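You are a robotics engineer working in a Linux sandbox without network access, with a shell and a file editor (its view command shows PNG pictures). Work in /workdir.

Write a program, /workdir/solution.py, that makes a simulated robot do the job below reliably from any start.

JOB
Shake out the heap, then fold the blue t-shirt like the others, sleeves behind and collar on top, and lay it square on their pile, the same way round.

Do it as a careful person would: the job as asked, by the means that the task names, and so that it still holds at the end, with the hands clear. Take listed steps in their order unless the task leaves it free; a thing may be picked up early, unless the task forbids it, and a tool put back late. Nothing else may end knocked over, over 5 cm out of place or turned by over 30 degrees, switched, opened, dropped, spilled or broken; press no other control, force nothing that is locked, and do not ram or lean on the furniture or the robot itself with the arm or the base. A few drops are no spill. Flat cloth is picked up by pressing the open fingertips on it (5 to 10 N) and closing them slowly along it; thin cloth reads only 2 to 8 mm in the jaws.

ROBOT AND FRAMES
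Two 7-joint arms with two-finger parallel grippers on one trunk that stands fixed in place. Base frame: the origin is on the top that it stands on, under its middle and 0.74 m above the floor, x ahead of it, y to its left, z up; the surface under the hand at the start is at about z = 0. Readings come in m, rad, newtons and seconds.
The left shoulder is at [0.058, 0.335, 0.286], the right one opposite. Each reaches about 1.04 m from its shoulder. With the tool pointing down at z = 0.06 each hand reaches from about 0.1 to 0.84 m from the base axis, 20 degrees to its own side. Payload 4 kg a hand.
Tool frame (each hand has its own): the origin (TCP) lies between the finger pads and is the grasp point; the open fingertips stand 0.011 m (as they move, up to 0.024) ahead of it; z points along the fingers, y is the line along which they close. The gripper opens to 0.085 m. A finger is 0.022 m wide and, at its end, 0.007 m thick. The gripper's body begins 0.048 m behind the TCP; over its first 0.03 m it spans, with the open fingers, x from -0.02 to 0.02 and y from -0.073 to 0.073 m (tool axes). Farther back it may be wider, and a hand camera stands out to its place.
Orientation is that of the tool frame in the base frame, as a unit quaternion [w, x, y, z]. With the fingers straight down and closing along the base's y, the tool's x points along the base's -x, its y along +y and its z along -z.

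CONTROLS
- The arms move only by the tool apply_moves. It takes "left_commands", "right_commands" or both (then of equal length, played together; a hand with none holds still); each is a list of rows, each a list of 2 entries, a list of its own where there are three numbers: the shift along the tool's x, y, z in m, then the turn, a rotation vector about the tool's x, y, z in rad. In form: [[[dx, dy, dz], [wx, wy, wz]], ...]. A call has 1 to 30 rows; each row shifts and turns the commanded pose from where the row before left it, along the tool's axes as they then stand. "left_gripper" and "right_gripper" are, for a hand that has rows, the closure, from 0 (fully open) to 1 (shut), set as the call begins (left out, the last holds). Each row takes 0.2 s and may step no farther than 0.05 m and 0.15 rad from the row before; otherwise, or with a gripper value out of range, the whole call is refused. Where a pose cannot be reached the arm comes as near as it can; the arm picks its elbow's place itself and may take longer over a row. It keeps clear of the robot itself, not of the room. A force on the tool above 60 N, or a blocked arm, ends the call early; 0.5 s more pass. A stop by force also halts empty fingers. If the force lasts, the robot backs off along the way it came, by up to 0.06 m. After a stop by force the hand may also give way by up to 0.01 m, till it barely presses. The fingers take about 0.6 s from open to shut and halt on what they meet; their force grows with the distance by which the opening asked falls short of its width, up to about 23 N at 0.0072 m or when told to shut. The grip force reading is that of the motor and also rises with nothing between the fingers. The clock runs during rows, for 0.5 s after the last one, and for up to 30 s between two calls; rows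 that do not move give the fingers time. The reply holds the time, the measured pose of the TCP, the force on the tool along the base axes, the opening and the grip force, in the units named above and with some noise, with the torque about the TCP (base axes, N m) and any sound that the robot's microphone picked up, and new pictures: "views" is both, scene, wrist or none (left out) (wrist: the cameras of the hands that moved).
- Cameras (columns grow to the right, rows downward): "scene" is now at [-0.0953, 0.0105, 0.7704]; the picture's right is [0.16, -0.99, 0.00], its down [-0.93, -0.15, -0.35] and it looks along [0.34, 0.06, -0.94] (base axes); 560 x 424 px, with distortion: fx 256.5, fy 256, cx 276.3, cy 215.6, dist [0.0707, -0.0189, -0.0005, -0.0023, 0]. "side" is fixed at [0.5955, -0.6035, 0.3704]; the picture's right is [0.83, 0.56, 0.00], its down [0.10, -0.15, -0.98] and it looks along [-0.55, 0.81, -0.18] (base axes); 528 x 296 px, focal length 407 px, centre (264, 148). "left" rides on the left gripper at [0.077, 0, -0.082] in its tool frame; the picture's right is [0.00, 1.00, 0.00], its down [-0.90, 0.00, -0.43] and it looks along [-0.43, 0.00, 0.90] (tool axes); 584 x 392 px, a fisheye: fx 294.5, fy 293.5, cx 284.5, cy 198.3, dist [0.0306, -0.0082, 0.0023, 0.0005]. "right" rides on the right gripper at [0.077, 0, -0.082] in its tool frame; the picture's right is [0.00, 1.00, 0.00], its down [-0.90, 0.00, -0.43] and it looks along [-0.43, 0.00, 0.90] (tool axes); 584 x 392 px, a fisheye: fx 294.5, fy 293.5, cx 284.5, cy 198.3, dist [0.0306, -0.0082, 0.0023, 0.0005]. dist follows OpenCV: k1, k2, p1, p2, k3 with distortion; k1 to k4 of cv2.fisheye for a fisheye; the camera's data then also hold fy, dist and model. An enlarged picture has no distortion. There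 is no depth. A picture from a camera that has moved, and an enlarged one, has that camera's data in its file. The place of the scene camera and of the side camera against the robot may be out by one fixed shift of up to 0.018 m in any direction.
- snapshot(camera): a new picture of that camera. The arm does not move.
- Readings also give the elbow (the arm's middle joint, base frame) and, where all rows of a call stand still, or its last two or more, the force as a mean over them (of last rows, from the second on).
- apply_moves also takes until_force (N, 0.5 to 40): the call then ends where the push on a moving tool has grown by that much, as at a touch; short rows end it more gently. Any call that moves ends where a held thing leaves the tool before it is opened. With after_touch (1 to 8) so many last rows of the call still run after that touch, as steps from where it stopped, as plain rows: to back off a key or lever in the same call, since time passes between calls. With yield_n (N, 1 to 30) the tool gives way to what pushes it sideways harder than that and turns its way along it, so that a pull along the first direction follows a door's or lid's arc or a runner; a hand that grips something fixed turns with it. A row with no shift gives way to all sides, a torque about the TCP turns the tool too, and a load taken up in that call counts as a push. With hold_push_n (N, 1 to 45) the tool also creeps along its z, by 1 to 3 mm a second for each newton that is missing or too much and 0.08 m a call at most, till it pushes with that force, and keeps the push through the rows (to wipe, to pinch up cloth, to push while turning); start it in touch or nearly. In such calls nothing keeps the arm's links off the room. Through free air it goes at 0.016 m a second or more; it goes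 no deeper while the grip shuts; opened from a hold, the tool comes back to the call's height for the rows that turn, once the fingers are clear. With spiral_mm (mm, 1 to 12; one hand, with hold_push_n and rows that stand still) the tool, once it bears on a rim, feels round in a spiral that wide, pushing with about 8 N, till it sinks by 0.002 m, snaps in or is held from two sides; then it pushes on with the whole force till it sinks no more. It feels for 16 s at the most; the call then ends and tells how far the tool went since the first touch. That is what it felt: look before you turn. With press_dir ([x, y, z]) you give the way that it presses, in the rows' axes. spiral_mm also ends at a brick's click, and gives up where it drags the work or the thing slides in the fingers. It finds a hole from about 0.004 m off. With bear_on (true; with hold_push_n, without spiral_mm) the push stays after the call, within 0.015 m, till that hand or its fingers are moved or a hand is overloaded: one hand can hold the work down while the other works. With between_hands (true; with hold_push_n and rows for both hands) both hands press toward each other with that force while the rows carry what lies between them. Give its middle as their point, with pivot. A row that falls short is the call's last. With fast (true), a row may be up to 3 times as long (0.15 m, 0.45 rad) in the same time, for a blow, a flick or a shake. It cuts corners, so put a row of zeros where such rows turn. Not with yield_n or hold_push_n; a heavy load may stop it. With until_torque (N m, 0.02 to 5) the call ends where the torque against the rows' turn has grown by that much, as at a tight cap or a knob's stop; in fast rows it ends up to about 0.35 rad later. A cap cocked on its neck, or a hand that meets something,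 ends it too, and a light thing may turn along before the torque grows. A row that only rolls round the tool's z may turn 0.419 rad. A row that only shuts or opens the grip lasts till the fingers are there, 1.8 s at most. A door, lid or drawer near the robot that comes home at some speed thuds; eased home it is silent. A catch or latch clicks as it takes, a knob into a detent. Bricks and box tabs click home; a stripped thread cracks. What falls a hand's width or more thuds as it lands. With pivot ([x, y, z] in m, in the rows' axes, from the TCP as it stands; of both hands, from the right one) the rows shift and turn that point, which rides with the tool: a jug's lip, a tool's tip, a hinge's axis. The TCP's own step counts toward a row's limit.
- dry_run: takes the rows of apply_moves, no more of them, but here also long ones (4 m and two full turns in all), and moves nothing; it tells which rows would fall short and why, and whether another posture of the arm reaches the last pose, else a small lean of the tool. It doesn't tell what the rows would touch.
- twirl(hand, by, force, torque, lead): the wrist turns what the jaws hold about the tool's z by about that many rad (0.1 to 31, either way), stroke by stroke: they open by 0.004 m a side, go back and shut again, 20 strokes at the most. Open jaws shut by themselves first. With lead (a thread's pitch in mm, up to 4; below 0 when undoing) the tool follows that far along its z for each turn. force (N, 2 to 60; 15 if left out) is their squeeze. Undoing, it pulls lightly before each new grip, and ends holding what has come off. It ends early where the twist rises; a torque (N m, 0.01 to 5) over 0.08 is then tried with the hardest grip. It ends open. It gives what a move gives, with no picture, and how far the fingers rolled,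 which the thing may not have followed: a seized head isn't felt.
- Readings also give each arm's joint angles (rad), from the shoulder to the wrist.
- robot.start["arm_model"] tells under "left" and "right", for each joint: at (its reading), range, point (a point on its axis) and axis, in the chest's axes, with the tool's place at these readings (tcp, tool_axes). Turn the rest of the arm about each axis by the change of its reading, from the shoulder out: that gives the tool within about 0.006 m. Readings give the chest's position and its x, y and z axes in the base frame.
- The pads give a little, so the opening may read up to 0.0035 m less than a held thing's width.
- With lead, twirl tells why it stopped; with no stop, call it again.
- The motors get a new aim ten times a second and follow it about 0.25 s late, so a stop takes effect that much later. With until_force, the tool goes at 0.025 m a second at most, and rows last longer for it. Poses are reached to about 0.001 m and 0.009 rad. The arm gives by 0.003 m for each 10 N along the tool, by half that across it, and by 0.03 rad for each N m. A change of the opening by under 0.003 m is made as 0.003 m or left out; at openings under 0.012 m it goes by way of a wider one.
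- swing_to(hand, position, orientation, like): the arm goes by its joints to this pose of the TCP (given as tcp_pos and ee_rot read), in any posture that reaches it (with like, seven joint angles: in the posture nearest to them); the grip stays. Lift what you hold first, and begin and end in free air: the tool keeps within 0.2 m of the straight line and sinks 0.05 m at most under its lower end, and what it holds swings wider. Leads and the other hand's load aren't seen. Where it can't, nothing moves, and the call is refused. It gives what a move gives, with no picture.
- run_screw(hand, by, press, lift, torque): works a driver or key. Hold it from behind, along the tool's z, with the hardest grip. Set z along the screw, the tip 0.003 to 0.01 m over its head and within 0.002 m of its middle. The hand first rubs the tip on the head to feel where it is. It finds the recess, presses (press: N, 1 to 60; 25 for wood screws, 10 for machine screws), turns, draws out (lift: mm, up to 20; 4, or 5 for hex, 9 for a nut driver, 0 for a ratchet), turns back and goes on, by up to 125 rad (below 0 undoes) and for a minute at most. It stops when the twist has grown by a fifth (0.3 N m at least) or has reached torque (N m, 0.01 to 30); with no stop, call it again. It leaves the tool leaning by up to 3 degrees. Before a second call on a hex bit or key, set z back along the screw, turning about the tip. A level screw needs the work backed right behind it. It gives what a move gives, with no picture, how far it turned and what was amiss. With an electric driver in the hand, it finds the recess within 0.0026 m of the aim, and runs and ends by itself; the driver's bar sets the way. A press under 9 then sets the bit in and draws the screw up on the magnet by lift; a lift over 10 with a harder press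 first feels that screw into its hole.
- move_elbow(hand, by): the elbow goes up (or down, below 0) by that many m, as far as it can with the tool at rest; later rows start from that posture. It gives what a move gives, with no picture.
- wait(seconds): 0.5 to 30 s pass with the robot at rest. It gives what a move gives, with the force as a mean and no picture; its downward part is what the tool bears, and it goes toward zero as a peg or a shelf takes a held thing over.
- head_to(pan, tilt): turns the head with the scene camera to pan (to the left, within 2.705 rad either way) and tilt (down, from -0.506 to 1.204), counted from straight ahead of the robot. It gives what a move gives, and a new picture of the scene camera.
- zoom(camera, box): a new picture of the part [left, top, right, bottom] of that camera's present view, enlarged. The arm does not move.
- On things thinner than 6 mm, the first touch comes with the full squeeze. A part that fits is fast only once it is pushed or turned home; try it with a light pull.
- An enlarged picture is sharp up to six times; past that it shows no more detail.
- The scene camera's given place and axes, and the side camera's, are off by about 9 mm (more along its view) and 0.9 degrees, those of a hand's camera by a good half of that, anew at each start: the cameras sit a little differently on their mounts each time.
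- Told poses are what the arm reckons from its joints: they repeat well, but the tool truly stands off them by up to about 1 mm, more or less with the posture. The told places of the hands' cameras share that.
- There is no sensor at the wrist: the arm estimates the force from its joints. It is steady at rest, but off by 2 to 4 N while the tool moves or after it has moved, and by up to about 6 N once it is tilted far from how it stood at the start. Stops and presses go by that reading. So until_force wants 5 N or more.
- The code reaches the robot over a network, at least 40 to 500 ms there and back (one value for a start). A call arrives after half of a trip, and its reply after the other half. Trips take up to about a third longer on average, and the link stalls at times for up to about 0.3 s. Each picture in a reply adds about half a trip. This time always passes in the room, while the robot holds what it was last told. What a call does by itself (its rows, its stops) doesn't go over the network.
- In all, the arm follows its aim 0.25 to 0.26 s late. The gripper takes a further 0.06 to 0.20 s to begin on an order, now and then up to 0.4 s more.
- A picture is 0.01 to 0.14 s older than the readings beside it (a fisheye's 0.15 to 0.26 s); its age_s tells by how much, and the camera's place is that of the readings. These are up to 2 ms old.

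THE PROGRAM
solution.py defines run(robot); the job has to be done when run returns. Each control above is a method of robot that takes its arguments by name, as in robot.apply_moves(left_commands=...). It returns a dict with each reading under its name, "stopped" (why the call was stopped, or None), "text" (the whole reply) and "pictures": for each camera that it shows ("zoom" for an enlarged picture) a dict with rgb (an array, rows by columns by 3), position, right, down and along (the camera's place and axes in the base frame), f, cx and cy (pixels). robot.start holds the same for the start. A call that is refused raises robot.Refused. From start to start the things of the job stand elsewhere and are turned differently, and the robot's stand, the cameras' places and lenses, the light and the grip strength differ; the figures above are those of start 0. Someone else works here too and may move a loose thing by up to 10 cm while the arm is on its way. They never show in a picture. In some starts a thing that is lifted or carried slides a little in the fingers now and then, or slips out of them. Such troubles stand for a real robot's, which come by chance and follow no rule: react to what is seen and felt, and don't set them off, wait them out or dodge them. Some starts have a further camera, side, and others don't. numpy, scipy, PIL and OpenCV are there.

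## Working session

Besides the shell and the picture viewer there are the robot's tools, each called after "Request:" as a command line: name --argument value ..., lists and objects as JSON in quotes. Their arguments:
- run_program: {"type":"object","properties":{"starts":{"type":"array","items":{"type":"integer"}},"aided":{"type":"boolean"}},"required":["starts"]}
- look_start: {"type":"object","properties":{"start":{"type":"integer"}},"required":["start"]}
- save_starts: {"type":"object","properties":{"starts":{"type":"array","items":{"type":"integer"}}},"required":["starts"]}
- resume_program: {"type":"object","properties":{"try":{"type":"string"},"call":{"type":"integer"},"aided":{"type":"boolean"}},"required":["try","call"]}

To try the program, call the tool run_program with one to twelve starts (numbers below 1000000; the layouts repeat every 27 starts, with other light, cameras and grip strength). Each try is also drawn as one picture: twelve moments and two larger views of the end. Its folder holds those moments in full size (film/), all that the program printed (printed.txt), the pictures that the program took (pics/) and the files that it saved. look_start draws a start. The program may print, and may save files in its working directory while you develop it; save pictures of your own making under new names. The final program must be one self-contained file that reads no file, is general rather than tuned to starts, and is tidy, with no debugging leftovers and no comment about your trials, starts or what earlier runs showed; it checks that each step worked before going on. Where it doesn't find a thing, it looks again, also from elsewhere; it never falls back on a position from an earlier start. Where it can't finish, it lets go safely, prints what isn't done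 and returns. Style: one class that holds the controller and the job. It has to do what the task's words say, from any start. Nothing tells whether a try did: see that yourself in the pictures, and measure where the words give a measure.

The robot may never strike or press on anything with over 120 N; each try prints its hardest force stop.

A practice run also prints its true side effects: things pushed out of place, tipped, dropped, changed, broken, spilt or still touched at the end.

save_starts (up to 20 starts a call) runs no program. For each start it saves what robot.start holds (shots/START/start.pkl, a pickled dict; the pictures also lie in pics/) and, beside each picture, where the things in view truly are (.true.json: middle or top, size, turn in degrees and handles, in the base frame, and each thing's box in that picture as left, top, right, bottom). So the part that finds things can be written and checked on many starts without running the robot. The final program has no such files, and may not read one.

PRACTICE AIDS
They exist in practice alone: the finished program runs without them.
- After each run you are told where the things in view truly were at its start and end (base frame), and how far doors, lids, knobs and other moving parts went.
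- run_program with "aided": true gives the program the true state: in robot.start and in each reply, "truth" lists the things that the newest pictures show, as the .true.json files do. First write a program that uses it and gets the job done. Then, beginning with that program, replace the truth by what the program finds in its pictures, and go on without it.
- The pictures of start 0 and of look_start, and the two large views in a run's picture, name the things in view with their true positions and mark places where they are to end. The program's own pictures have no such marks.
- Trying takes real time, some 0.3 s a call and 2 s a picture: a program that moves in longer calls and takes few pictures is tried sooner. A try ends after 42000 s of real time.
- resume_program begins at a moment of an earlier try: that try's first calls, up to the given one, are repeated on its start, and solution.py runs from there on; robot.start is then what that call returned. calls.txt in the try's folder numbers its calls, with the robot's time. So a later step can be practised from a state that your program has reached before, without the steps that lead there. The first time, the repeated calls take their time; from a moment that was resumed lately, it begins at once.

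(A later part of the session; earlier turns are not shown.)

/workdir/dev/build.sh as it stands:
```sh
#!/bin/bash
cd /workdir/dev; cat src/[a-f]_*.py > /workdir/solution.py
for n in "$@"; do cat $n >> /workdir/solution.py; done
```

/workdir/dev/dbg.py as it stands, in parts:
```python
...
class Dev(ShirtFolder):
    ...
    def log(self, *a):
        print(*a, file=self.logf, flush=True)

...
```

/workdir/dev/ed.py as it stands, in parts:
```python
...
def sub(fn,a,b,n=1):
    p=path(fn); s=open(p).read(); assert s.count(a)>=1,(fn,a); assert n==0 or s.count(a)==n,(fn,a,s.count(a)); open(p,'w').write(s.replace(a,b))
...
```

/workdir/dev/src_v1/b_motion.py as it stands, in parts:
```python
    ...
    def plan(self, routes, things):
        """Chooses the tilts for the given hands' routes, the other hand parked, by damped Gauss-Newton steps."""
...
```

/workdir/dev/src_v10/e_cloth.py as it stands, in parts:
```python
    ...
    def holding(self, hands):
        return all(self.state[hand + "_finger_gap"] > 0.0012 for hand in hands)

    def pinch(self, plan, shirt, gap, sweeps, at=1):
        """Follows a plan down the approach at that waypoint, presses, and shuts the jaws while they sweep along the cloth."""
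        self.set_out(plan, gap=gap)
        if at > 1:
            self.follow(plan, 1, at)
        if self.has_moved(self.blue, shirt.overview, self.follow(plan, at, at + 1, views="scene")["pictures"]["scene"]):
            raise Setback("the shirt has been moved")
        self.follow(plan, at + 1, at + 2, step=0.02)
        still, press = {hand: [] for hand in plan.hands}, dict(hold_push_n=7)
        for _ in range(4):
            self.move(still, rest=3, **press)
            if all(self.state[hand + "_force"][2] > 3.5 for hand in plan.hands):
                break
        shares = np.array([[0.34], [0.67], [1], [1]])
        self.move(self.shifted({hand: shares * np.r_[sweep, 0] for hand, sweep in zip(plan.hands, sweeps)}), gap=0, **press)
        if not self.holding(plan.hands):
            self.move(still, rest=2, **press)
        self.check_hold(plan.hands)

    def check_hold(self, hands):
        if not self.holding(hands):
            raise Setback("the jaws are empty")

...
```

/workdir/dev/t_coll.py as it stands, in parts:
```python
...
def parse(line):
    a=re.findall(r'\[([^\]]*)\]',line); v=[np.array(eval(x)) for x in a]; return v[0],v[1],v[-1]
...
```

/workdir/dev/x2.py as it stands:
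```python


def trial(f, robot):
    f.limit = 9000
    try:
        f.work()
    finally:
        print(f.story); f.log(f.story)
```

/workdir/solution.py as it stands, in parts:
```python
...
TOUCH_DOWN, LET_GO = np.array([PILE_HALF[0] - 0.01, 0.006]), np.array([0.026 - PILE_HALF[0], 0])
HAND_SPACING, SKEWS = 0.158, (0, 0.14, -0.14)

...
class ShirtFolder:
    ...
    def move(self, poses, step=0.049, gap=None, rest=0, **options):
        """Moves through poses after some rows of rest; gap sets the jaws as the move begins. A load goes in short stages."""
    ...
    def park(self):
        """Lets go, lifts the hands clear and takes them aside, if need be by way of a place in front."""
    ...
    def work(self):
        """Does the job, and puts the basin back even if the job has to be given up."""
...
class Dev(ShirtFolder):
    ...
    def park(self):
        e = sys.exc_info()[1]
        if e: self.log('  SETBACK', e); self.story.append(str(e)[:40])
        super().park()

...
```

```bash
cd /workdir/runs; cat > /tmp/pin.py <<'E'
import re,glob,sys
import numpy as np
rows=[]
for f in sorted(glob.glob('/workdir/runs/02[0-3]_*/log.txt')):
    L=open(f).read().split('\n'); calls=[]
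    for l in L:
        m=re.match(r'(\d+) (\w+)\[(\d*)\] (\S+) clock ([\d.]+) .*?(STOP.*)?$',l)
        if m: calls.append(dict(n=int(m[1]),c=m[2],rows=m[3],who=m[4],clock=float(m[5]),stop=m[6],h={}))
        m=re.match(r'\s+([lr]) tip .* gap ([\d.]+) ([\d.]+)',l)
        if m and calls: calls[-1]['h'][m[1]]=(float(m[2]),float(m[3]))
    for i,c in enumerate(calls):
        if c['who'].startswith('pinch') and i+1<len(calls) and not calls[i+1]['who'].startswith('pinch') and c['h'] and max(v[0] for v in c['h'].values())<0.02:
            for h,v in c['h'].items():
                nxt=[d['h'][h] for d in calls[i+1:i+4] if h in d['h']]
                rows.append((f.split('/')[-2],c['n'],c['who'].split('<')[1]+'<'+c['who'].split('<')[2],h,v,nxt,round(c['clock']-calls[i-1]['clock'],1)))
print(len(rows))
import collections
by=collections.defaultdict(list)
for r in rows: by[r[2]].append(r)
for k,v in by.items():
    g=np.array([r[4] for r in v]); print(k,len(v),'gap',np.percentile(g[:,0],[0,10,50,90,100]),'force',np.percentile(g[:,1],[0,10,50,90,100]))
for r in rows:
    if r[4][1]<12 or (r[5] and min(x[0] for x in r[5][:2])<0.0012): print(r)
E
python3 /tmp/pin.py
```

```text
360
hang_up<shake_roughly 82 gap [0.0032  0.00422 0.0056  0.0071  0.0076 ] force [ 4.1   7.46 17.95 35.7  42.7 ]
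hang_up<shake_by_hem 72 gap [0.0019  0.0032  0.00405 0.00599 0.0068 ] force [ 2.2   3.42 17.35 40.09 44.2 ]
tuck<attempt 140 gap [0.002  0.0032 0.0036 0.0056 0.0076] force [ 2.    3.6  23.65 37.93 44.1 ]
stack<attempt 66 gap [0.0059  0.00675 0.0076  0.0084  0.0135 ] force [ 2.6  11.2  18.55 26.25 30.9 ]
('020_start191', 76, 'hang_up<shake_by_hem', 'r', (0.004, 8.5), [(0.004, 7.4), (0.004, 6.8), (0.004, 7.6)], 2.1)
('020_start191', 112, 'tuck<attempt', 'r', (0.0044, 5.6), [(0.0044, 5.0), (0.0044, 4.6), (0.0203, 0.0)], 1.9)
('020_start192', 99, 'tuck<attempt', 'l', (0.0048, 5.5), [(0.0033, 39.9), (0.0033, 39.6), (0.0204, 0.1)], 2.0)
('020_start192', 113, 'tuck<attempt', 'r', (0.0052, 8.3), [(0.0044, 6.4), (0.0044, 6.4), (0.0044, 6.2)], 2.0)
('020_start193', 55, 'hang_up<shake_roughly', 'r', (0.0047, 9.2), [(0.0043, 8.5), (0.0043, 9.0), (0.0043, 9.1)], 1.6)
('020_start193', 77, 'hang_up<shake_by_hem', 'l', (0.0043, 4.8), [(0.0039, 4.2), (0.0039, 4.5), (0.0039, 4.7)], 1.7)
('020_start193', 114, 'tuck<attempt', 'l', (0.0047, 2.9), [(0.0031, 33.0), (0.0031, 32.4), (0.0203, 0.1)], 2.1)
('020_start194', 99, 'tuck<attempt', 'l', (0.0045, 7.7), [(0.0039, 7.1), (0.0039, 7.8), (0.0201, 0.1)], 2.3)
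('020_start194', 113, 'tuck<attempt', 'l', (0.0045, 5.2), [(0.0045, 4.4), (0.0045, 5.1), (0.0204, 0.0)], 2.3)
('020_start194', 113, 'tuck<attempt', 'r', (0.0045, 9.6), [(0.0045, 9.2), (0.0045, 9.0), (0.0204, 0.0)], 2.3)
('020_start194', 133, 'stack<attempt', 'l', (0.0135, 2.6), [(0.0069, 31.8), (0.0069, 31.1), (0.0069, 30.9)], 1.7)
('020_start194', 133, 'stack<attempt', 'r', (0.0117, 6.4), [(0.0069, 29.8), (0.0069, 29.9), (0.0063, 29.2)], 1.7)
('020_start195', 97, 'tuck<attempt', 'l', (0.0069, 3.3), [(0.0032, 29.5), (0.0032, 29.9), (0.0205, 0.0)], 2.0)
('020_start197', 54, 'hang_up<shake_roughly', 'l', (0.0068, 7.1), [(0.0068, 6.5), (0.0064, 6.9), (0.0064, 6.2)], 2.0)
('020_start197', 54, 'hang_up<shake_roughly', 'r', (0.0072, 8.9), [(0.0072, 8.4), (0.0072, 8.1), (0.0072, 8.1)], 2.0)
('020_start197', 75, 'hang_up<shake_by_hem', 'l', (0.0056, 4.2), [(0.0032, 25.5), (0.0032, 26.4), (0.0032, 26.3)], 1.4)
('020_start197', 75, 'hang_up<shake_by_hem', 'r', (0.006, 5.4), [(0.0056, 4.1), (0.0052, 3.1), (0.0056, 4.0)], 1.4)
('020_start197', 96, 'tuck<attempt', 'r', (0.0076, 3.4), [(0.0036, 24.7), (0.0036, 25.1), (0.0196, 0.0)], 1.4)
('020_start197', 110, 'tuck<attempt', 'l', (0.0068, 3.1), [(0.0032, 25.7), (0.0032, 25.4), (0.0204, 0.0)], 1.4)
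('020_start197', 110, 'tuck<attempt', 'r', (0.0056, 4.8), [(0.0048, 2.2), (0.0048, 2.6), (0.02, 0.0)], 1.4)
('020_start198', 77, 'hang_up<shake_by_hem', 'l', (0.0036, 8.0), [(0.0036, 8.4), (0.0036, 8.3), (0.0041, 9.3)], 2.3)
('020_start198', 98, 'tuck<attempt', 'r', (0.0044, 8.0), [(0.0041, 7.7), (0.0041, 7.2), (0.0041, 7.5)], 2.2)
('020_start198', 113, 'tuck<attempt', 'l', (0.0053, 4.6), [(0.0036, 40.3), (0.0036, 39.3), (0.0204, 0.0)], 1.7)
('020_start199', 113, 'tuck<attempt', 'r', (0.0061, 4.4), [(0.0035, 39.1), (0.0035, 40.2), (0.0203, 0.0)], 1.9)
('020_start201', 77, 'hang_up<shake_roughly', 'r', (0.0051, 5.0), [(0.0044, 20.5), (0.0044, 20.0), (0.0044, 19.3)], 1.4)
('020_start201', 98, 'hang_up<shake_by_hem', 'l', (0.0051, 4.4), [(0.0044, 3.0), (0.0044, 2.9), (0.0048, 3.1)], 1.4)
('020_start201', 98, 'hang_up<shake_by_hem', 'r', (0.0054, 2.2), [(0.0031, 19.4), (0.0031, 19.7), (0.0031, 19.2)], 1.4)
('020_start201', 120, 'tuck<attempt', 'l', (0.0044, 10.6), [(0.0037, 19.8), (0.0037, 19.9), (0.0197, 0.0)], 1.4)
('020_start201', 120, 'tuck<attempt', 'r', (0.0061, 2.8), [(0.0037, 20.0), (0.0037, 20.1), (0.0197, 0.2)], 1.4)
('020_start201', 154, 'stack<attempt', 'r', (0.0071, 11.1), [(0.0068, 10.4), (0.0068, 10.2), (0.0065, 10.2)], 2.2)
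('020_start210', 55, 'hang_up<shake_roughly', 'r', (0.0044, 11.7), [(0.004, 33.8), (0.004, 33.2), (0.004, 33.6)], 1.5)
('020_start210', 77, 'hang_up<shake_by_hem', 'l', (0.0044, 6.2), [(0.0044, 6.1), (0.0044, 5.4), (0.0044, 6.5)], 2.1)
('020_start210', 98, 'tuck<attempt', 'l', (0.0055, 6.7), [(0.0055, 6.6), (0.0055, 6.6), (0.0196, 0.0)], 2.1)
('020_start210', 132, 'stack<attempt', 'l', (0.0088, 10.8), [(0.0079, 7.7), (0.0079, 7.5), (0.0079, 7.4)], 2.2)
('020_start210', 132, 'stack<attempt', 'r', (0.0064, 10.6), [(0.0048, 33.8), (0.0044, 33.6), (0.0044, 33.9)], 2.2)
('022_start220', 81, 'hang_up<shake_by_hem', 'l', (0.0047, 4.1), [(0.0047, 3.6), (0.0047, 3.4), (0.0052, 5.2)], 2.0)
('022_start222', 59, 'hang_up<shake_roughly', 'r', (0.0069, 10.3), [(0.0064, 9.0), (0.0064, 8.9), (0.0064, 9.0)], 1.4)
('022_start222', 81, 'hang_up<shake_by_hem', 'r', (0.006, 4.3), [(0.0032, 28.8), (0.0032, 28.9), (0.0036, 28.7)], 1.4)
('022_start222', 118, 'tuck<attempt', 'r', (0.0071, 3.6), [(0.0036, 26.4), (0.0036, 25.9), (0.0204, 0.1)], 1.9)
('022_start223', 59, 'hang_up<shake_roughly', 'r', (0.0068, 10.0), [(0.0064, 8.4), (0.0064, 8.8), (0.0064, 8.6)], 1.5)
('022_start223', 81, 'hang_up<shake_by_hem', 'l', (0.0052, 3.4), [(0.0032, 29.0), (0.0032, 28.5), (0.0032, 28.3)], 1.5)
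('022_start223', 81, 'hang_up<shake_by_hem', 'r', (0.006, 4.0), [(0.0032, 28.2), (0.0032, 29.0), (0.0032, 28.8)], 1.5)
('022_start224', 81, 'hang_up<shake_by_hem', 'l', (0.0045, 5.2), [(0.0045, 4.3), (0.0045, 4.0), (0.0045, 3.7)], 1.9)
('022_start224', 81, 'hang_up<shake_by_hem', 'r', (0.0051, 5.6), [(0.0051, 5.2), (0.0051, 5.5), (0.0051, 6.2)], 1.9)
('022_start224', 104, 'tuck<attempt', 'l', (0.0057, 6.2), [(0.0051, 3.6), (0.0051, 4.1), (0.0201, 0.1)], 1.4)
('022_start224', 118, 'tuck<attempt', 'l', (0.0057, 4.1), [(0.0036, 36.0), (0.0033, 35.1), (0.0204, 0.1)], 1.9)
('022_start224', 137, 'stack<attempt', 'l', (0.0075, 11.9), [(0.0069, 9.2), (0.0069, 9.2), (0.0069, 9.5)], 2.1)
('022_start229', 60, 'hang_up<shake_roughly', 'r', (0.0045, 9.3), [(0.0045, 9.1), (0.0039, 8.4), (0.0039, 8.6)], 1.4)
('022_start230', 103, 'hang_up<shake_by_hem', 'l', (0.0056, 2.6), [(0.0032, 25.7), (0.0032, 25.5), (0.0032, 25.9)], 1.7)
('022_start230', 103, 'hang_up<shake_by_hem', 'r', (0.0056, 4.4), [(0.0028, 26.0), (0.0028, 25.8), (0.0028, 25.7)], 1.7)
('022_start230', 126, 'tuck<attempt', 'l', (0.0056, 3.6), [(0.0036, 25.9), (0.0036, 25.7), (0.0196, 0.1)], 2.2)
('022_start230', 126, 'tuck<attempt', 'r', (0.004, 6.9), [(0.0036, 6.5), (0.0036, 6.5), (0.0196, 0.1)], 2.2)
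('022_start230', 139, 'tuck<attempt', 'l', (0.0052, 2.9), [(0.0036, 25.7), (0.0036, 26.1), (0.0196, 0.0)], 1.6)
('022_start230', 139, 'tuck<attempt', 'r', (0.0036, 10.7), [(0.0036, 10.6), (0.0036, 10.3), (0.0196, 0.0)], 1.6)
('022_start233', 83, 'hang_up<shake_by_hem', 'l', (0.0047, 4.7), [(0.0029, 32.0), (0.0029, 31.8), (0.0029, 31.8)], 2.0)
('022_start233', 106, 'tuck<attempt', 'r', (0.0044, 9.4), [(0.004, 7.7), (0.004, 8.7), (0.0199, 0.0)], 1.4)
('022_start233', 119, 'tuck<attempt', 'r', (0.0055, 4.0), [(0.0036, 31.4), (0.0036, 31.5), (0.0196, 0.0)], 2.0)
('022_start233', 138, 'stack<attempt', 'l', (0.0084, 8.9), [(0.0072, 5.2), (0.0072, 5.3), (0.0072, 5.1)], 1.7)
('022_start234', 81, 'hang_up<shake_by_hem', 'l', (0.0053, 4.6), [(0.0037, 35.8), (0.0037, 35.2), (0.0037, 35.4)], 1.8)
('022_start234', 81, 'hang_up<shake_by_hem', 'r', (0.0048, 6.2), [(0.0044, 5.5), (0.0044, 5.3), (0.0048, 6.9)], 1.8)
('022_start234', 103, 'tuck<attempt', 'r', (0.0055, 3.7), [(0.0032, 36.2), (0.0032, 35.9), (0.0205, 0.1)], 1.9)
('022_start235', 81, 'hang_up<shake_by_hem', 'l', (0.0059, 3.9), [(0.004, 32.7), (0.004, 32.9), (0.004, 32.9)], 1.9)
('022_start235', 104, 'tuck<attempt', 'r', (0.0056, 3.7), [(0.0033, 32.8), (0.0033, 32.7), (0.0205, 0.1)], 1.9)
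('022_start237', 58, 'hang_up<shake_roughly', 'l', (0.0071, 10.6), [(0.0071, 10.2), (0.0068, 9.7), (0.0068, 10.1)], 1.9)
('022_start237', 58, 'hang_up<shake_roughly', 'r', (0.006, 10.5), [(0.006, 10.2), (0.0053, 25.0), (0.0053, 24.9)], 1.9)
('022_start237', 80, 'hang_up<shake_by_hem', 'l', (0.0053, 6.1), [(0.0044, 4.9), (0.0044, 4.8), (0.0048, 5.4)], 1.5)
('022_start237', 80, 'hang_up<shake_by_hem', 'r', (0.0068, 2.6), [(0.0036, 24.6), (0.0036, 24.8), (0.0036, 24.3)], 1.5)
('022_start237', 102, 'tuck<attempt', 'r', (0.0044, 3.6), [(0.0041, 2.6), (0.0041, 2.9), (0.0201, 0.1)], 1.5)
('022_start237', 115, 'tuck<attempt', 'l', (0.0056, 5.1), [(0.0053, 4.0), (0.0053, 3.2), (0.0201, 0.0)], 1.7)
('022_start240', 81, 'hang_up<shake_by_hem', 'l', (0.0036, 11.7), [(0.0036, 10.8), (0.0036, 10.9), (0.0036, 11.2)], 2.2)
('022_start242', 59, 'hang_up<shake_roughly', 'l', (0.0056, 4.4), [(0.0048, 2.9), (0.0048, 2.9), (0.0048, 3.1)], 1.5)
('022_start242', 89, 'hang_up<shake_roughly', 'r', (0.0052, 5.6), [(0.004, 3.4), (0.004, 2.7), (0.0, 19.9)], 1.4)
('022_start242', 118, 'hang_up<shake_roughly', 'l', (0.0076, 5.3), [(0.004, 24.0), (0.0036, 23.9), (0.0036, 24.4)], 1.4)
('022_start242', 118, 'hang_up<shake_roughly', 'r', (0.0076, 10.8), [(0.0068, 12.6), (0.0068, 11.6), (0.0068, 12.3)], 1.4)
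('022_start242', 140, 'hang_up<shake_by_hem', 'l', (0.0064, 6.7), [(0.0052, 3.9), (0.0048, 2.9), (0.0024, 23.8)], 1.4)
('022_start242', 140, 'hang_up<shake_by_hem', 'r', (0.0048, 5.2), [(0.0048, 4.7), (0.0044, 5.2), (0.0036, 24.1)], 1.4)
('022_start242', 163, 'tuck<attempt', 'l', (0.0052, 4.7), [(0.0048, 4.0), (0.0048, 2.9), (0.0048, 3.0)], 1.9)
('022_start242', 163, 'tuck<attempt', 'r', (0.0072, 2.5), [(0.0032, 22.6), (0.0032, 22.2), (0.0032, 22.3)], 1.9)
('022_start242', 197, 'stack<attempt', 'l', (0.0088, 9.6), [(0.0072, 15.5), (0.0072, 15.3), (0.0072, 15.6)], 1.6)
('022_start242', 197, 'stack<attempt', 'r', (0.0084, 11.3), [(0.0068, 20.6), (0.0068, 19.6), (0.0068, 20.9)], 1.6)
('023_start246', 82, 'hang_up<shake_by_hem', 'l', (0.0064, 6.4), [(0.0035, 28.7), (0.0035, 28.9), (0.004, 28.2)], 2.0)
('023_start246', 82, 'hang_up<shake_by_hem', 'r', (0.0055, 2.9), [(0.0035, 28.4), (0.0035, 29.3), (0.0035, 28.9)], 2.0)
('023_start246', 117, 'tuck<attempt', 'r', (0.0053, 4.7), [(0.0048, 3.1), (0.0048, 3.0), (0.0196, 0.0)], 1.9)
('023_start246', 136, 'stack<attempt', 'r', (0.0079, 11.6), [(0.0073, 9.4), (0.0073, 9.7), (0.0073, 9.3)], 1.9)
('023_start251', 59, 'hang_up<shake_roughly', 'l', (0.0059, 6.6), [(0.0043, 22.0), (0.0043, 21.9), (0.0043, 21.9)], 1.4)
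('023_start251', 59, 'hang_up<shake_roughly', 'r', (0.0071, 11.6), [(0.0071, 11.2), (0.0068, 11.0), (0.0068, 11.1)], 1.4)
('023_start251', 103, 'tuck<attempt', 'l', (0.0047, 5.8), [(0.0047, 5.1), (0.0047, 4.9), (0.0195, 0.0)], 1.3)
('023_start251', 116, 'tuck<attempt', 'r', (0.0068, 2.0), [(0.0037, 21.8), (0.0037, 22.0), (0.0037, 21.6)], 1.4)
('023_start252', 59, 'hang_up<shake_roughly', 'l', (0.0065, 7.3), [(0.0061, 7.1), (0.0061, 7.0), (0.0061, 7.3)], 1.3)
('023_start252', 81, 'hang_up<shake_by_hem', 'l', (0.0057, 4.5), [(0.0049, 2.4), (0.0049, 3.0), (0.0019, 20.6)], 1.4)
('023_start252', 81, 'hang_up<shake_by_hem', 'r', (0.0065, 3.1), [(0.0042, 20.5), (0.0042, 20.9), (0.0042, 21.3)], 1.4)
('023_start252', 118, 'tuck<attempt', 'l', (0.0034, 6.9), [(0.0034, 6.6), (0.0034, 6.8), (0.0034, 7.2)], 1.3)
('023_start252', 118, 'tuck<attempt', 'r', (0.0076, 2.5), [(0.0, 9.4), (0.0, 9.4), (0.0, 9.9)], 1.3)
('023_start252', 157, 'hang_up<shake_roughly', 'l', (0.0042, 7.3), [(0.0034, 7.2), (0.0034, 7.3), (0.0034, 7.6)], 1.4)
('023_start252', 157, 'hang_up<shake_roughly', 'r', (0.0046, 4.1), [(0.0042, 4.3), (0.0042, 3.6), (0.0, 16.5)], 1.4)
('023_start255', 82, 'hang_up<shake_by_hem', 'l', (0.0052, 6.4), [(0.0048, 5.2), (0.0048, 4.8), (0.0052, 5.9)], 2.0)
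('023_start255', 105, 'tuck<attempt', 'r', (0.0052, 7.6), [(0.0048, 5.1), (0.0048, 5.6), (0.0196, 0.1)], 2.0)
('023_start256', 118, 'tuck<attempt', 'r', (0.004, 5.5), [(0.0023, 43.4), (0.0023, 43.8), (0.0204, 0.2)], 1.9)
('023_start257', 81, 'hang_up<shake_by_hem', 'l', (0.0044, 3.6), [(0.004, 2.8), (0.004, 3.7), (0.0047, 4.4)], 2.0)
('023_start257', 81, 'hang_up<shake_by_hem', 'r', (0.0055, 2.9), [(0.0036, 26.9), (0.0036, 27.2), (0.0036, 26.6)], 2.0)
('023_start257', 104, 'tuck<attempt', 'l', (0.0068, 3.3), [(0.0036, 26.8), (0.0036, 27.3), (0.0196, 0.0)], 1.4)
('023_start257', 104, 'tuck<attempt', 'r', (0.0055, 3.0), [(0.0029, 26.7), (0.0029, 27.3), (0.0199, 0.1)], 1.4)
('023_start257', 117, 'tuck<attempt', 'l', (0.0068, 2.5), [(0.0036, 26.6), (0.0032, 26.6), (0.0203, 0.0)], 1.4)
('023_start258', 81, 'hang_up<shake_by_hem', 'l', (0.0065, 3.1), [(0.004, 31.9), (0.004, 32.2), (0.004, 31.6)], 2.1)
('023_start258', 105, 'tuck<attempt', 'l', (0.0043, 7.3), [(0.004, 6.3), (0.004, 6.2), (0.0199, 0.1)], 2.1)
('023_start258', 105, 'tuck<attempt', 'r', (0.0036, 11.0), [(0.0036, 11.0), (0.0036, 10.9), (0.0196, 0.0)], 2.1)
('023_start263', 58, 'hang_up<shake_roughly', 'l', (0.0061, 9.0), [(0.0049, 23.3), (0.0043, 22.6), (0.0043, 22.6)], 2.0)
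('023_start263', 58, 'hang_up<shake_roughly', 'r', (0.0075, 9.7), [(0.0072, 8.7), (0.0072, 8.3), (0.0072, 8.8)], 2.0)
('023_start263', 80, 'hang_up<shake_by_hem', 'l', (0.0055, 4.1), [(0.0032, 22.8), (0.0032, 22.8), (0.0032, 22.9)], 1.7)
```

```bash
cd /workdir/dev; export OMP_NUM_THREADS=1; cat t_true.py; python3 t_true.py 022; python3 t_true.py 023; cat t_trail.py
```

```text
from load import *
run=sys.argv[1]; E=[]
for fn in sorted(glob.glob(f'/workdir/runs/{run}_start*')):
    N=[n for n in sorted(glob.glob(fn+'/look*.pkl'))]; D=[pickle.load(open(n,'rb')) for n in N]
    for d in D:
        T={t['name']:t for t in d['truth']}; b=T['blue t-shirt']
        if b['centre'][0]>0.05: continue
        y=T['folded yellow t-shirt']; P=box(y['centre'][:2],np.radians(y['yaw']+90),(0.1145,0.0945)); p=d['pile']; P.angle=p.angle+wrap(2*(P.angle-p.angle))/2
        e=[*local(P,p.centre)*1000,np.degrees(p.angle-P.angle)]; E.append(e)
        c=local(P,np.array(b['corners'])[:,:2]); r=local(P,d['rim']); 
        print(fn[-3:],'pile err',np.round(e,1),'size',y['size'],'corners',(1000*c[np.lexsort((c[:,1],c[:,0]>0))]).round().astype(int).tolist(),'neck',(1000*local(P,np.array(b['neck'][:2]))).round(),'rim',(1000*r.min(0)).round(),(1000*r.max(0)).round(),'top',b['top_z'])
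print(np.mean(E,0),np.std(E,0))
220 pile err [ 2.2  2.5 -0.5] size [0.189, 0.229, 0.021] corners [[-112, -78], [-104, 93], [96, -81], [89, 101]] neck [98. 15.] rim [-114.  -89.] [110. 101.] top 0.082
222 pile err [ 4.2 -0.7  0. ] size [0.189, 0.229, 0.021] corners [[-125, -82], [-111, 89], [69, -102], [89, 79]] neck [ 82. -17.] rim [-127. -103.] [103.  90.] top 0.084
223 pile err [-0.2 -4.4  0.5] size [0.189, 0.229, 0.021] corners [[-119, -93], [-111, 84], [80, -103], [82, 86]] neck [89. -8.] rim [-125. -105.] [100.  83.] top 0.082
224 pile err [ 4.7  0.7 -0.5] size [0.189, 0.229, 0.021] corners [[-111, -76], [-100, 89], [81, -115], [88, 103]] neck [102.  -1.] rim [-109. -116.] [114.  95.] top 0.078
229 pile err [1.7 2.  0.5] size [0.189, 0.229, 0.021] corners [[-114, -83], [-108, 92], [80, -96], [88, 89]] neck [90. -9.] rim [-121.  -99.] [101.  95.] top 0.08
230 pile err [ 0.6 -1.7 -0.5] size [0.189, 0.229, 0.021] corners [[-114, -84], [-110, 82], [81, -107], [77, 105]] neck [93. -5.] rim [-118. -116.] [100. 101.] top 0.085
233 pile err [ 0.4 -1.7  0. ] size [0.189, 0.229, 0.021] corners [[-114, -85], [-99, 86], [87, -99], [91, 84]] neck [ 99. -12.] rim [-123. -109.] [106.  86.] top 0.083
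234 pile err [-0.4  0.1  0. ] size [0.189, 0.229, 0.021] corners [[-117, -78], [-109, 85], [81, -103], [88, 80]] neck [ 90. -18.] rim [-122. -109.] [98. 85.] top 0.082
235 pile err [-0.4 -0.9 -0. ] size [0.189, 0.229, 0.021] corners [[-118, -79], [-109, 89], [83, -101], [80, 95]] neck [93. -1.] rim [-123. -103.] [98. 93.] top 0.079
237 pile err [ 0.2 -8.3 -1. ] size [0.189, 0.229, 0.021] corners [[-112, -88], [-108, 78], [72, -121], [84, 89]] neck [ 94. -17.] rim [-122. -127.] [102.  77.] top 0.079
240 pile err [-0.4 -0.3  0. ] size [0.189, 0.229, 0.021] corners [[-120, -83], [-109, 84], [76, -99], [78, 93]] neck [ 88. -11.] rim [-127. -100.] [95. 97.] top 0.078
242 pile err [-1.1 -0.6 -0.5] size [0.189, 0.229, 0.021] corners [[-124, -80], [-113, 88], [71, -103], [83, 86]] neck [ 87. -10.] rim [-130. -100.] [94. 91.] top 0.084
[ 0.96891259 -1.10931743 -0.16666667] [1.80133385 2.76949579 0.42491829]
246 pile err [ 1.3 -3.4 -0. ] size [0.189, 0.229, 0.021] corners [[-115, -83], [-96, 87], [83, -116], [97, 79]] neck [101. -15.] rim [-115. -119.] [109.  82.] top 0.079
251 pile err [-1.4 -1.2 -0. ] size [0.189, 0.229, 0.021] corners [[-102, -89], [-105, 82], [95, -95], [86, 91]] neck [100.   1.] rim [-115. -104.] [103.  95.] top 0.081
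254 pile err [ 2.1  0.1 -0. ] size [0.189, 0.229, 0.021] corners [[-127, -74], [-99, 93], [69, -116], [91, 82]] neck [ 94. -22.] rim [-125. -124.] [111.  94.] top 0.079
255 pile err [-1.7  2.3 -0.5] size [0.189, 0.229, 0.021] corners [[-107, -82], [-101, 90], [85, -104], [74, 109]] neck [101. -12.] rim [-113. -102.] [107. 103.] top 0.079
256 pile err [0.1 2.1 0.5] size [0.189, 0.229, 0.021] corners [[-107, -77], [-103, 87], [94, -89], [80, 108]] neck [103.   9.] rim [-118.  -95.] [111. 108.] top 0.088
257 pile err [ 1.2 -0.5 -0.5] size [0.189, 0.229, 0.021] corners [[-103, -86], [-96, 87], [92, -102], [93, 89]] neck [104. -14.] rim [-109. -105.] [110. 100.] top 0.078
258 pile err [-1.  -0.5  0. ] size [0.189, 0.229, 0.021] corners [[-101, -86], [-108, 81], [94, -81], [80, 98]] neck [98. -4.] rim [-117.  -87.] [101.  92.] top 0.09
263 pile err [-0.3 -0.5 -0. ] size [0.189, 0.229, 0.021] corners [[-101, -90], [-101, 86], [94, -95], [92, 89]] neck [99. -8.] rim [-113.  -98.] [106.  94.] top 0.082
264 pile err [-3.2 -1.3 -0.5] size [0.189, 0.229, 0.021] corners [[-108, -87], [-109, 83], [99, -93], [91, 100]] neck [104.   4.] rim [-118.  -96.] [105. 103.] top 0.079
266 pile err [ 1.4 -0.7 -0. ] size [0.189, 0.229, 0.021] corners [[-104, -90], [-100, 81], [95, -98], [96, 83]] neck [96.  0.] rim [-109. -100.] [116.  86.] top 0.084
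268 pile err [-0.4  0.9 -1. ] size [0.189, 0.229, 0.021] corners [[-112, -73], [-99, 92], [89, -99], [90, 96]] neck [101.  -0.] rim [-118. -103.] [106. 100.] top 0.078
[-0.18992223 -0.23379756 -0.18181818] [1.51127978 1.53491397 0.38569461]
from load import *
import re
run=sys.argv[1]
for d_ in sorted(glob.glob(f'/workdir/runs/{run}_start*')):
    st=int(d_.split('start')[-1]); L=open(d_+'/log.txt').read().split('\n')
    if len(sys.argv)>2 and str(st) not in sys.argv[2]: continue
    idx=[i for i,l in enumerate(L) if 'STEP stack' in l]
    if not idx: continue
    p=pickle.load(open(sorted(glob.glob(d_+'/look*.pkl'))[-1],'rb'))['pile']; print(st,L[0][:80],'pile',p.centre.round(2),round(np.degrees(p.angle)))
    tips={}; lean={}
    for l in L[idx[0]:]:
        if 'ONPILE' in l: break
        m=re.match(r'\s+([lr]) tip (\[.*?\]) yaw/lean (\[.*?\])',l)
        if m: tips[m[1]]=np.array(eval(m[2])); lean[m[1]]=turned(eval(m[3])[1:],-p.angle)
        if l.startswith('     T ') and len(tips)==2:
            c,n,_,_=eval(l[7:]); P=np.array(c+[n]); q=lambda x:str((1000*np.r_[local(p,x[:2]),x[2]]).round().astype(int).tolist()).replace(' ','')
            if length(tips['l'][:2]-p.centre)<0.2: print('   ',q(tips['l']),q(tips['r']),lean['l'].round(2),lean['r'].round(2),'hem',q(P[0]),q(P[1]),'sl',q(P[2]),q(P[3]),'neck',q(P[4]))
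```

```bash
cd /workdir/dev; export OMP_NUM_THREADS=1; python3 t_trail.py 022 220,222,234,235 | cut -c1-220; python3 t_trail.py 023 246,254,256 | cut -c1-220
```

```text
220 1 apply_moves[2] park<park<survey clock 1.1 real 3/3  pile [-0.1   0.45] 16
    [-79,-48,268] [-54,-154,271] [-0.39  0.17] [-0.01 -0.52] hem [-69,-84,82] [-76,-114,94] sl [-59,-121,130] [-98,-106,145] neck [-19,-74,84]
    [76,67,266] [74,-40,271] [-0.49  0.2 ] [-0.67 -0.47] hem [84,41,78] [59,-9,90] sl [76,-10,129] [49,18,141] neck [116,15,80]
    [-14,55,159] [-14,-56,160] [-0.56  0.21] [-0.49 -0.52] hem [114,40,42] [91,-21,52] sl [60,-13,46] [36,7,51] neck [125,10,29]
    [-94,57,58] [-93,-57,59] [-0.43  0.14] [-0.26 -0.45] hem [86,42,51] [74,-24,55] sl [47,-11,49] [21,11,52] neck [94,12,43]
    [-123,55,71] [-124,-57,70] [-0.42  0.15] [-0.2  -0.45] hem [86,42,50] [75,-23,54] sl [47,-11,49] [21,11,51] neck [95,13,43]
222 1 apply_moves[2] park<park<survey clock 1.0 real 3/3  pile [-0.25  0.17] 41
    [112,47,268] [113,-61,269] [-0.17  0.21] [ 0.16 -0.53] hem [114,36,85] [92,-37,88] sl [106,-42,142] [88,-21,149] neck [156,-1,85]
    [4,54,173] [5,-55,173] [-0.42  0.23] [ 0.3 -0.5] hem [100,46,47] [62,-46,43] sl [28,-35,67] [11,-10,58] neck [113,0,33]
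    [-95,55,58] [-92,-55,59] [-0.41  0.16] [ 0.56 -0.35] hem [79,43,56] [44,-56,51] sl [5,-42,60] [2,-11,54] neck [88,-4,43]
    [-119,58,71] [-119,-55,69] [-0.34  0.15] [ 0.65 -0.39] hem [77,38,54] [35,-65,51] sl [-3,-45,59] [-1,-12,55] neck [76,-18,43]
234 1 apply_moves[2] park<park<survey clock 1.0 real 3/3  pile [-0.16  0.24] 52
    [55,-171,270] [78,-271,270] [-0.14  0.23] [ 0.13 -0.52] hem [38,-212,94] [61,-251,75] sl [42,-233,133] [45,-201,136] neck [113,-216,81]
    [98,42,270] [97,-61,270] [-0.11  0.23] [-0.3  -0.57] hem [78,10,91] [95,-33,72] sl [73,-13,128] [84,17,134] neck [139,-18,80]
    [3,50,174] [4,-51,173] [-0.42  0.26] [-0.15 -0.54] hem [84,17,43] [92,-36,52] sl [39,-7,46] [56,18,61] neck [133,-13,34]
    [-95,51,58] [-93,-52,58] [-0.39  0.19] [ 0.19 -0.46] hem [70,19,60] [73,-45,59] sl [29,-4,47] [36,21,63] neck [89,-19,43]
    [-119,55,72] [-119,-50,70] [-0.41  0.18] [ 0.26 -0.44] hem [72,19,59] [73,-46,58] sl [29,-4,47] [37,22,62] neck [91,-18,43]
235 1 apply_moves[2] park<park<survey clock 1.0 real 3/3  pile [-0.21  0.12] 113
    [12,-133,270] [-54,-219,272] [-0.03  0.29] [-0.39 -0.36] hem [-9,-150,87] [-74,-195,86] sl [-59,-191,136] [-26,-157,141] neck [32,-222,94]
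    [101,62,268] [97,-44,270] [-0.28  0.18] [-0.59 -0.49] hem [108,43,84] [86,-41,81] sl [92,-27,132] [92,23,137] neck [163,-2,90]
    [-13,54,160] [-13,-54,160] [-0.41  0.24] [-0.38 -0.52] hem [98,29,51] [79,-67,53] sl [38,-38,63] [39,10,48] neck [132,2,37]
    [-94,55,58] [-94,-55,59] [-0.19  0.15] [ 0.01 -0.34] hem [74,42,58] [50,-77,61] sl [31,-42,57] [30,8,49] neck [92,-2,43]
    [-110,63,73] [-107,-45,73] [-0.17  0.14] [ 0.04 -0.39] hem [75,43,57] [53,-75,59] sl [32,-42,57] [30,8,48] neck [93,0,43]
246 1 apply_moves[2] park<park<survey clock 1.0 real 4/4  pile [-0.16  0.24] 60
    [17,-78,270] [26,-185,270] [-0.1   0.23] [ 0.04 -0.52] hem [-7,-117,82] [16,-185,88] sl [2,-156,117] [6,-121,144] neck [73,-131,85]
    [95,62,270] [93,-45,270] [-0.17  0.24] [-0.39 -0.51] hem [70,31,80] [96,-36,87] sl [80,-12,116] [85,21,141] neck [144,0,84]
    [6,57,173] [6,-51,174] [-0.44  0.23] [-0.22 -0.51] hem [86,20,45] [89,-46,45] sl [50,-18,46] [37,15,55] neck [128,1,31]
    [-87,55,57] [-87,-55,59] [-0.4   0.16] [ 0.09 -0.45] hem [81,20,56] [82,-53,54] sl [50,-20,47] [26,18,51] neck [103,-7,43]
    [-113,56,72] [-114,-54,71] [-0.41  0.15] [ 0.17 -0.43] hem [82,18,53] [81,-55,52] sl [50,-20,47] [27,17,51] neck [100,-13,43]
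254 1 apply_moves[2] park<park<survey clock 1.0 real 4/4  pile [-0.23  0.37] 12
    [103,57,269] [101,-54,272] [-0.15  0.22] [ 0.12 -0.53] hem [106,41,77] [112,-31,87] sl [85,-1,129] [91,15,142] neck [147,-1,80]
    [5,58,172] [6,-54,173] [-0.25  0.21] [ 0.3  -0.54] hem [101,43,50] [93,-40,45] sl [41,3,57] [28,19,54] neck [121,0,24]
    [-87,55,56] [-88,-57,60] [-0.4   0.15] [ 0.45 -0.46] hem [85,38,61] [72,-53,54] sl [32,3,55] [20,18,49] neck [97,-13,43]
    [-115,57,71] [-114,-59,68] [-0.4   0.14] [ 0.49 -0.48] hem [86,34,54] [68,-58,53] sl [32,2,54] [17,16,51] neck [91,-23,43]
256 1 apply_moves[2] park<park<survey clock 1.0 real 5/5  pile [-0.25  0.25] 27
    [148,-122,270] [209,-204,271] [-0.37  0.38] [ 0.16 -0.2 ] hem [159,-150,83] [196,-172,96] sl [175,-179,130] [154,-171,143] neck [221,-128,80]
    [105,52,270] [106,-52,271] [-0.21  0.53] [ 0.03 -0.26] hem [85,28,81] [97,-19,95] sl [84,-11,132] [73,10,145] neck [147,4,77]
    [5,56,174] [6,-49,174] [-0.42  0.52] [-0.01 -0.25] hem [83,47,46] [95,-25,53] sl [45,5,52] [30,18,55] neck [125,0,20]
    [-88,54,59] [-87,-53,58] [-0.36  0.45] [ 0.1  -0.16] hem [79,49,55] [73,-22,63] sl [36,-1,56] [26,18,51] neck [103,8,43]
    [-116,54,70] [-115,-53,71] [-0.37  0.44] [ 0.16 -0.15] hem [80,48,54] [74,-24,62] sl [36,-1,55] [26,18,51] neck [103,6,43]
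    [116,9,271] [123,-79,270] [-0.23  0.5 ] [ 0.05 -0.25] hem [80,48,54] [74,-24,62] sl [37,0,55] [26,18,51] neck [103,6,43]
```

```bash
cd /workdir/dev; export OMP_NUM_THREADS=1; cat > /tmp/e1.py <<'E'
from ed import *
sub('a_head',"HAND_SPACING, SKEWS = 0.158, (0, 0.14, -0.14)","HAND_SPACING, SKEWS = 0.158, (0, -0.14)")
sub('e_cloth',"""        if not self.holding(plan.hands):
            self.move(still, rest=2, **press)
        self.check_hold(plan.hands)
""","""        self.move(still, rest=1, **press)
        self.check_hold(plan.hands)
""")
E
grep -n "rest=2, \*\*press" -B6 -A3 src_v[4-9]/e_cloth.py | head -40; grep -h "pinch<" -A2 /workdir/runs/0{15,16,17,18,19,20,21,22,23}_*/log.txt | grep -c "apply_moves\[2\] pinch"; grep "apply_moves\[2\] pinch" -B3 -A3 /workdir/runs/0{15,16,17,18,19,20,21,22,23}_*/log.txt | cut -c1-200 | head -60; awk 'length>130' solution.py | wc -l; python3 -m pyflakes --version; python3 -m pylint --version
```

```text
src_v4/e_cloth.py-29-            self.move(still, rest=3, **press)
src_v4/e_cloth.py-30-            if all(self.state[hand + "_force"][2] > 3.5 for hand in plan.hands):
src_v4/e_cloth.py-31-                break
src_v4/e_cloth.py-32-        shares = np.array([[0.34], [0.67], [1], [1]])
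src_v4/e_cloth.py-33-        self.move(self.shifted({hand: shares * np.r_[sweep, 0] for hand, sweep in zip(plan.hands, sweeps)}), gap=0, **press)
src_v4/e_cloth.py-34-        if not self.holding(plan.hands):
src_v4/e_cloth.py:35:            self.move(still, rest=2, **press)
src_v4/e_cloth.py-36-        self.check_hold(plan.hands)
src_v4/e_cloth.py-37-
src_v4/e_cloth.py-38-    def check_hold(self, hands):
--
src_v5/e_cloth.py-29-            self.move(still, rest=3, **press)
src_v5/e_cloth.py-30-            if all(self.state[hand + "_force"][2] > 3.5 for hand in plan.hands):
src_v5/e_cloth.py-31-                break
src_v5/e_cloth.py-32-        shares = np.array([[0.34], [0.67], [1], [1]])
src_v5/e_cloth.py-33-        self.move(self.shifted({hand: shares * np.r_[sweep, 0] for hand, sweep in zip(plan.hands, sweeps)}), gap=0, **press)
src_v5/e_cloth.py-34-        if not self.holding(plan.hands):
src_v5/e_cloth.py:35:            self.move(still, rest=2, **press)
src_v5/e_cloth.py-36-        self.check_hold(plan.hands)
src_v5/e_cloth.py-37-
src_v5/e_cloth.py-38-    def check_hold(self, hands):
--
src_v6/e_cloth.py-29-            self.move(still, rest=3, **press)
src_v6/e_cloth.py-30-            if all(self.state[hand + "_force"][2] > 3.5 for hand in plan.hands):
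src_v6/e_cloth.py-31-                break
src_v6/e_cloth.py-32-        shares = np.array([[0.34], [0.67], [1], [1]])
src_v6/e_cloth.py-33-        self.move(self.shifted({hand: shares * np.r_[sweep, 0] for hand, sweep in zip(plan.hands, sweeps)}), gap=0, **press)
src_v6/e_cloth.py-34-        if not self.holding(plan.hands):
src_v6/e_cloth.py:35:            self.move(still, rest=2, **press)
src_v6/e_cloth.py-36-        self.check_hold(plan.hands)
src_v6/e_cloth.py-37-
src_v6/e_cloth.py-38-    def check_hold(self, hands):
--
src_v7/e_cloth.py-29-            self.move(still, rest=3, **press)
src_v7/e_cloth.py-30-            if all(self.state[hand + "_force"][2] > 3.5 for hand in plan.hands):
src_v7/e_cloth.py-31-                break
src_v7/e_cloth.py-32-        shares = np.array([[0.34], [0.67], [1], [1]])
src_v7/e_cloth.py-33-        self.move(self.shifted({hand: shares * np.r_[sweep, 0] for hand, sweep in zip(plan.hands, sweeps)}), gap=0, **press)
src_v7/e_cloth.py-34-        if not self.holding(plan.hands):
src_v7/e_cloth.py:35:            self.move(still, rest=2, **press)
0
0awk: fatal: cannot open file `solution.py' for reading: No such file or directory
python3.13: No module named pyflakes
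python3.13: No module named pylint
```

```bash
cd /workdir/dev; export OMP_NUM_THREADS=1; sed -i 's/rest=1, \*\*press/rest=2, **press/' /tmp/e1.py; cat >> /tmp/e1.py <<'E'
sub('f_job',"""            except (Unfinished, Setback) as trouble:
                print(f"Not done: {aim}: {trouble}.")
                with suppress(Unfinished, Setback):
                    self.park()
""","""            except Exception as trouble:
                print(f"Not done: {aim}: {trouble}.")
                with suppress(Unfinished, Setback):
                    self.park()


def run(robot):
    ShirtFolder(robot).work()
""")
E
PYTHONPATH=. python3 /tmp/e1.py; ./build.sh; awk 'length>130 {print FNR": "length": "$0}' ../solution.py; cat > /tmp/unused.py <<'E'
import ast,re,collections
src=open('/workdir/solution.py').read(); t=ast.parse(src)
names=collections.Counter(re.findall(r'[A-Za-z_]\w*',src))
for n in ast.walk(t):
    if isinstance(n,(ast.FunctionDef,ast.ClassDef)) and names[n.name]<2: print('unused def',n.name)
    if isinstance(n,ast.Name) and isinstance(n.ctx,ast.Store) and names[n.id]<2: print('unused name',n.id)
    if isinstance(n,ast.Attribute) and isinstance(n.ctx,ast.Store) and names[n.attr]<2: print('unused attr',n.attr)
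    if isinstance(n,(ast.Import,ast.ImportFrom)):
        for a in n.names:
            if names[a.asname or a.name]<2: print('unused import',a.name)
for f in ast.walk(t):
    if isinstance(f,ast.FunctionDef):
        loads={n.id for n in ast.walk(f) if isinstance(n,ast.Name) and isinstance(n.ctx,ast.Load)}
        st={n.id for n in ast.walk(f) if isinstance(n,ast.Name) and isinstance(n.ctx,ast.Store)}|{a.arg for a in f.args.args}
        u=st-loads-{'_','self'}
        if u: print(f.name,u)
E
python3 /tmp/unused.py; grep -n "\.terms\|\.picture\b" ../solution.py | cut -c1-120
```

```text
46: 143: HALF_OUTLINE = np.array([[0, 0.154], [0.24, 0.158], [0.25, 0.195], [0.305, 0.215], [0.38, 0.165], [0.415, 0.068], [0.43, 0.05], [0.416, 0.02]])
185: 131:                  points[1][..., None, :] + UPPER_ARM_BALLS[:, :2] @ np.stack([(points[3] - points[1]) / UPPER_ARM, hinges[1]], -2)]
199: 132:         return np.stack([spin * azimuth, pitch, zero, bend, zero, np.pi - pitch - bend, spin * (route[:, 3] - azimuth - np.pi)], -1)
218: 131:         limits, tilt = self.model[hand].range + JOINT_MARGINS, down + np.c_[route[:, 4:6], np.sqrt(1 - length(route[:, 4:6]) ** 2)]
242: 138:             dense[:, :2] += (np.maximum(least - length(dense[:, :2] - column), 0) * (free > 0))[:, None] * unit(self.azimuth(hand, dense))
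308: 134:             drafts = sorted((self.refine(plan, things, rounds) for plan in drafts), key=lambda plan: plan.cost + plan.handicap)[:kept]
687: 131:                     best = (score[row, column], places.mean((0, 1)) + turned([column - middle, row - middle], angle) * cell, angle)
705: 143:         light = np.log(self.top_view(picture, box(pile.centre, pile.angle, pile.half - (0.01, 0.03)), 0.001, PILE_EDGE_HEIGHT)[0].mean(-1) + 5)
730: 149:             cloth = self.blob(cv2.morphologyEx(cloth.astype(np.uint8), cv2.MORPH_CLOSE, np.ones((3, 3) if len(pictures) == 1 else (5, 5), np.uint8)))
745: 133:         return map_coordinates(shirt.distance, np.moveaxis(points - shirt.places[0, 0], -1, 0)[::-1] / CELL, order=1, mode="nearest")
941: 136:                     waypoint(self.middle + (0, SIDE[hand] * span / 2), HANG_HEIGHT, yaws[hand] + turn, freedom, (0, 0.15 * SIDE[hand]))]
943: 135:         return self.easiest(self.drafts(choices, back=False, flip=2 * np.pi if freedom is LOOSE and not roll else np.pi), [self.basin])
1034: 131:                           + [waypoint(held + way * inward, up, yaw, CARRY, -lean * FOLDING_LEAN * inward) for way, up, lean in arc]
1050: 134:         return np.vstack([np.linspace(one, other, int(abs(one[2] - other[2]) / 0.5) + 2)[1:] for one, other in zip(stops, stops[1:])])
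1053: 135:         """A plan for both hands from the strip's middle to the pile, and back by the same way; also its last waypoint of the carry."""
1068: 132:         spread, toe, route[:, 10] = np.hstack([[np.broadcast_to(entry, len(points)) for entry in rest] for points, *rest in stages])
1155: 146:         rear, ahead = (lifted(box_corners(box(place, 0, half)), 0) for place, half in ((self.pile.centre, (0.24, 0.24)), ((0.3, 0), (0.22, 0.3))))
1160: 132:         pictures.append(self.enlarged(front, lifted(np.array([[0.08, 0.3], [0.08, -0.3], [0.5, 0.42], [0.5, -0.42], [0.8, 0]]), 0)))
1311: 133:             face_up = shirt.emblem is not None and (shirt.wings is None or (shirt.wings - shirt.emblem) @ unit(frame.angle) > -0.015)
unused def __init__
295:        plan.cost, plan.strain, plan.terms, plan.clear = best[0], (best[1][0] ** 2).sum(-1).max(), best[1][0], True
963:        colours, _ = self.sample(self.picture("scene", points.reshape(-1, 3)), points)
1123:        return self.picture("scene")
1137:                pictures += [self.picture(hand) for hand in HANDS]
1189:                if self.has_moved(self.blue, overview, self.picture("scene")):
1193:                shirt.overview, shirt.picture = overview, pictures[0]
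1230:        self.check_basin(self.picture(hand))
1278:                self.attempt(self.check_basin, self.picture("scene"))
```

```bash
cd /workdir/dev; export OMP_NUM_THREADS=1; cat all2.sh; ./build.sh dbg.py x2.py; (time ./all2.sh 0 3 4 8 11 18) > /tmp/before.txt 2>&1; cat /tmp/before.txt | cut -c1-260
```

```text
#!/bin/bash
export OMP_NUM_THREADS=1 OPENBLAS_NUM_THREADS=1
one(){ for st in "$@"; do out=$(python3 mock2.py $st | grep -E "ERR|^\[" | sed -E 's/[0-9.]+\/[0-9]+\/[0-9.]+\/[0-9]+ //g; s/on pile [^,]*,//' | tr -d "',"); echo "$st $(grep 'PLAN cost' /tmp/mock$st.txt | grep -v close_ups | awk '{printf "%s:%s%s ",substr($8,1,3),$3,($12=="clear"?"":"!")}') short $(grep -c SHORT /tmp/mock$st.txt) miss $(grep -c MISS /tmp/mock$st.txt) $(grep LAID /tmp/mock$st.txt | sed -n 2p) $out"; done; }
A=($@); [ $# = 0 ] && A=(0 1 2 3 4 5 6 7 8 9 10 11 12 13 14 15 16 17 18 19 20 21 22 24 25); n=$(( (${#A[@]}+1)/2 ))
one ${A[@]:0:$n} > /tmp/o1 & one ${A[@]:$n} > /tmp/o2; wait; cat /tmp/o1 /tmp/o2
0 bas:7 han:27 lay:22 han:6 lay:19 tuc:19 tuc:14 sta:62 bas:7  short 0 miss 0   LAID 0.50 -0.11 124 [basin 0.21/99/0.00/99 ends 0.78/13/1.32/1 hem 1.01/1/1.02/1 tuck 0.78/1/1.02/11 tuck 0.54/1/1.02/5 [0.432 0.174] stack basin basin]
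3 bas:5 han:21 lay:20 han:10 lay:25 tuc:20 tuc:11 sta:42 bas:5  short 0 miss 0   LAID 0.40 -0.32 110 [basin 0.21/99/0.00/99 ends 0.77/12/1.31/1 hem 1.02/2/1.02/1 tuck 0.78/1/1.02/7 tuck 0.53/1/1.02/5 [0.432 0.174] stack basin basin]
4 bas:7 han:14 lay:24 han:6 lay:20 tuc:17 tuc:14 sta:65 bas:7  short 0 miss 0   LAID 0.52 -0.14 124 [basin 0.21/99/0.00/99 ends 0.78/12/1.32/0 hem 1.02/2/1.02/2 tuck 0.78/1/1.02/7 tuck 0.53/1/1.02/5 [0.432 0.174] stack basin basin]
8 bas:7 han:15 lay:24 han:6 lay:21 tuc:17 tuc:14 sta:55 bas:8  short 0 miss 0   LAID 0.52 -0.14 124 [basin 0.21/99/0.00/99 ends 0.78/12/1.96/1 hem 1.02/2/1.02/2 tuck 0.78/2/1.03/8 tuck 0.53/1/1.02/5 [0.432 0.174] stack basin basin]
11 bas:6 han:17 lay:18 han:10 lay:34 tuc:24 tuc:12 sta:71 bas:7  short 0 miss 0   LAID 0.42 -0.20 110 [basin 0.21/99/0.00/99 ends 0.78/12/1.32/0 hem 1.02/2/1.02/2 tuck 0.78/2/1.03/7 tuck 0.53/1/1.02/5 [0.432 0.174] stack basin basin]
18 bas:5 han:16 lay:24 han:7 lay:21 tuc:16 tuc:12 sta:45 bas:5  short 0 miss 0   LAID 0.47 -0.22 124 [basin 0.21/99/0.00/99 ends 0.77/12/1.32/1 hem 1.02/1/1.02/1 tuck 0.78/2/1.03/7 tuck 0.53/1/1.02/5 [0.432 0.174] stack basin basin]

real	0m59.575s
user	1m50.952s
sys	0m1.953s
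```

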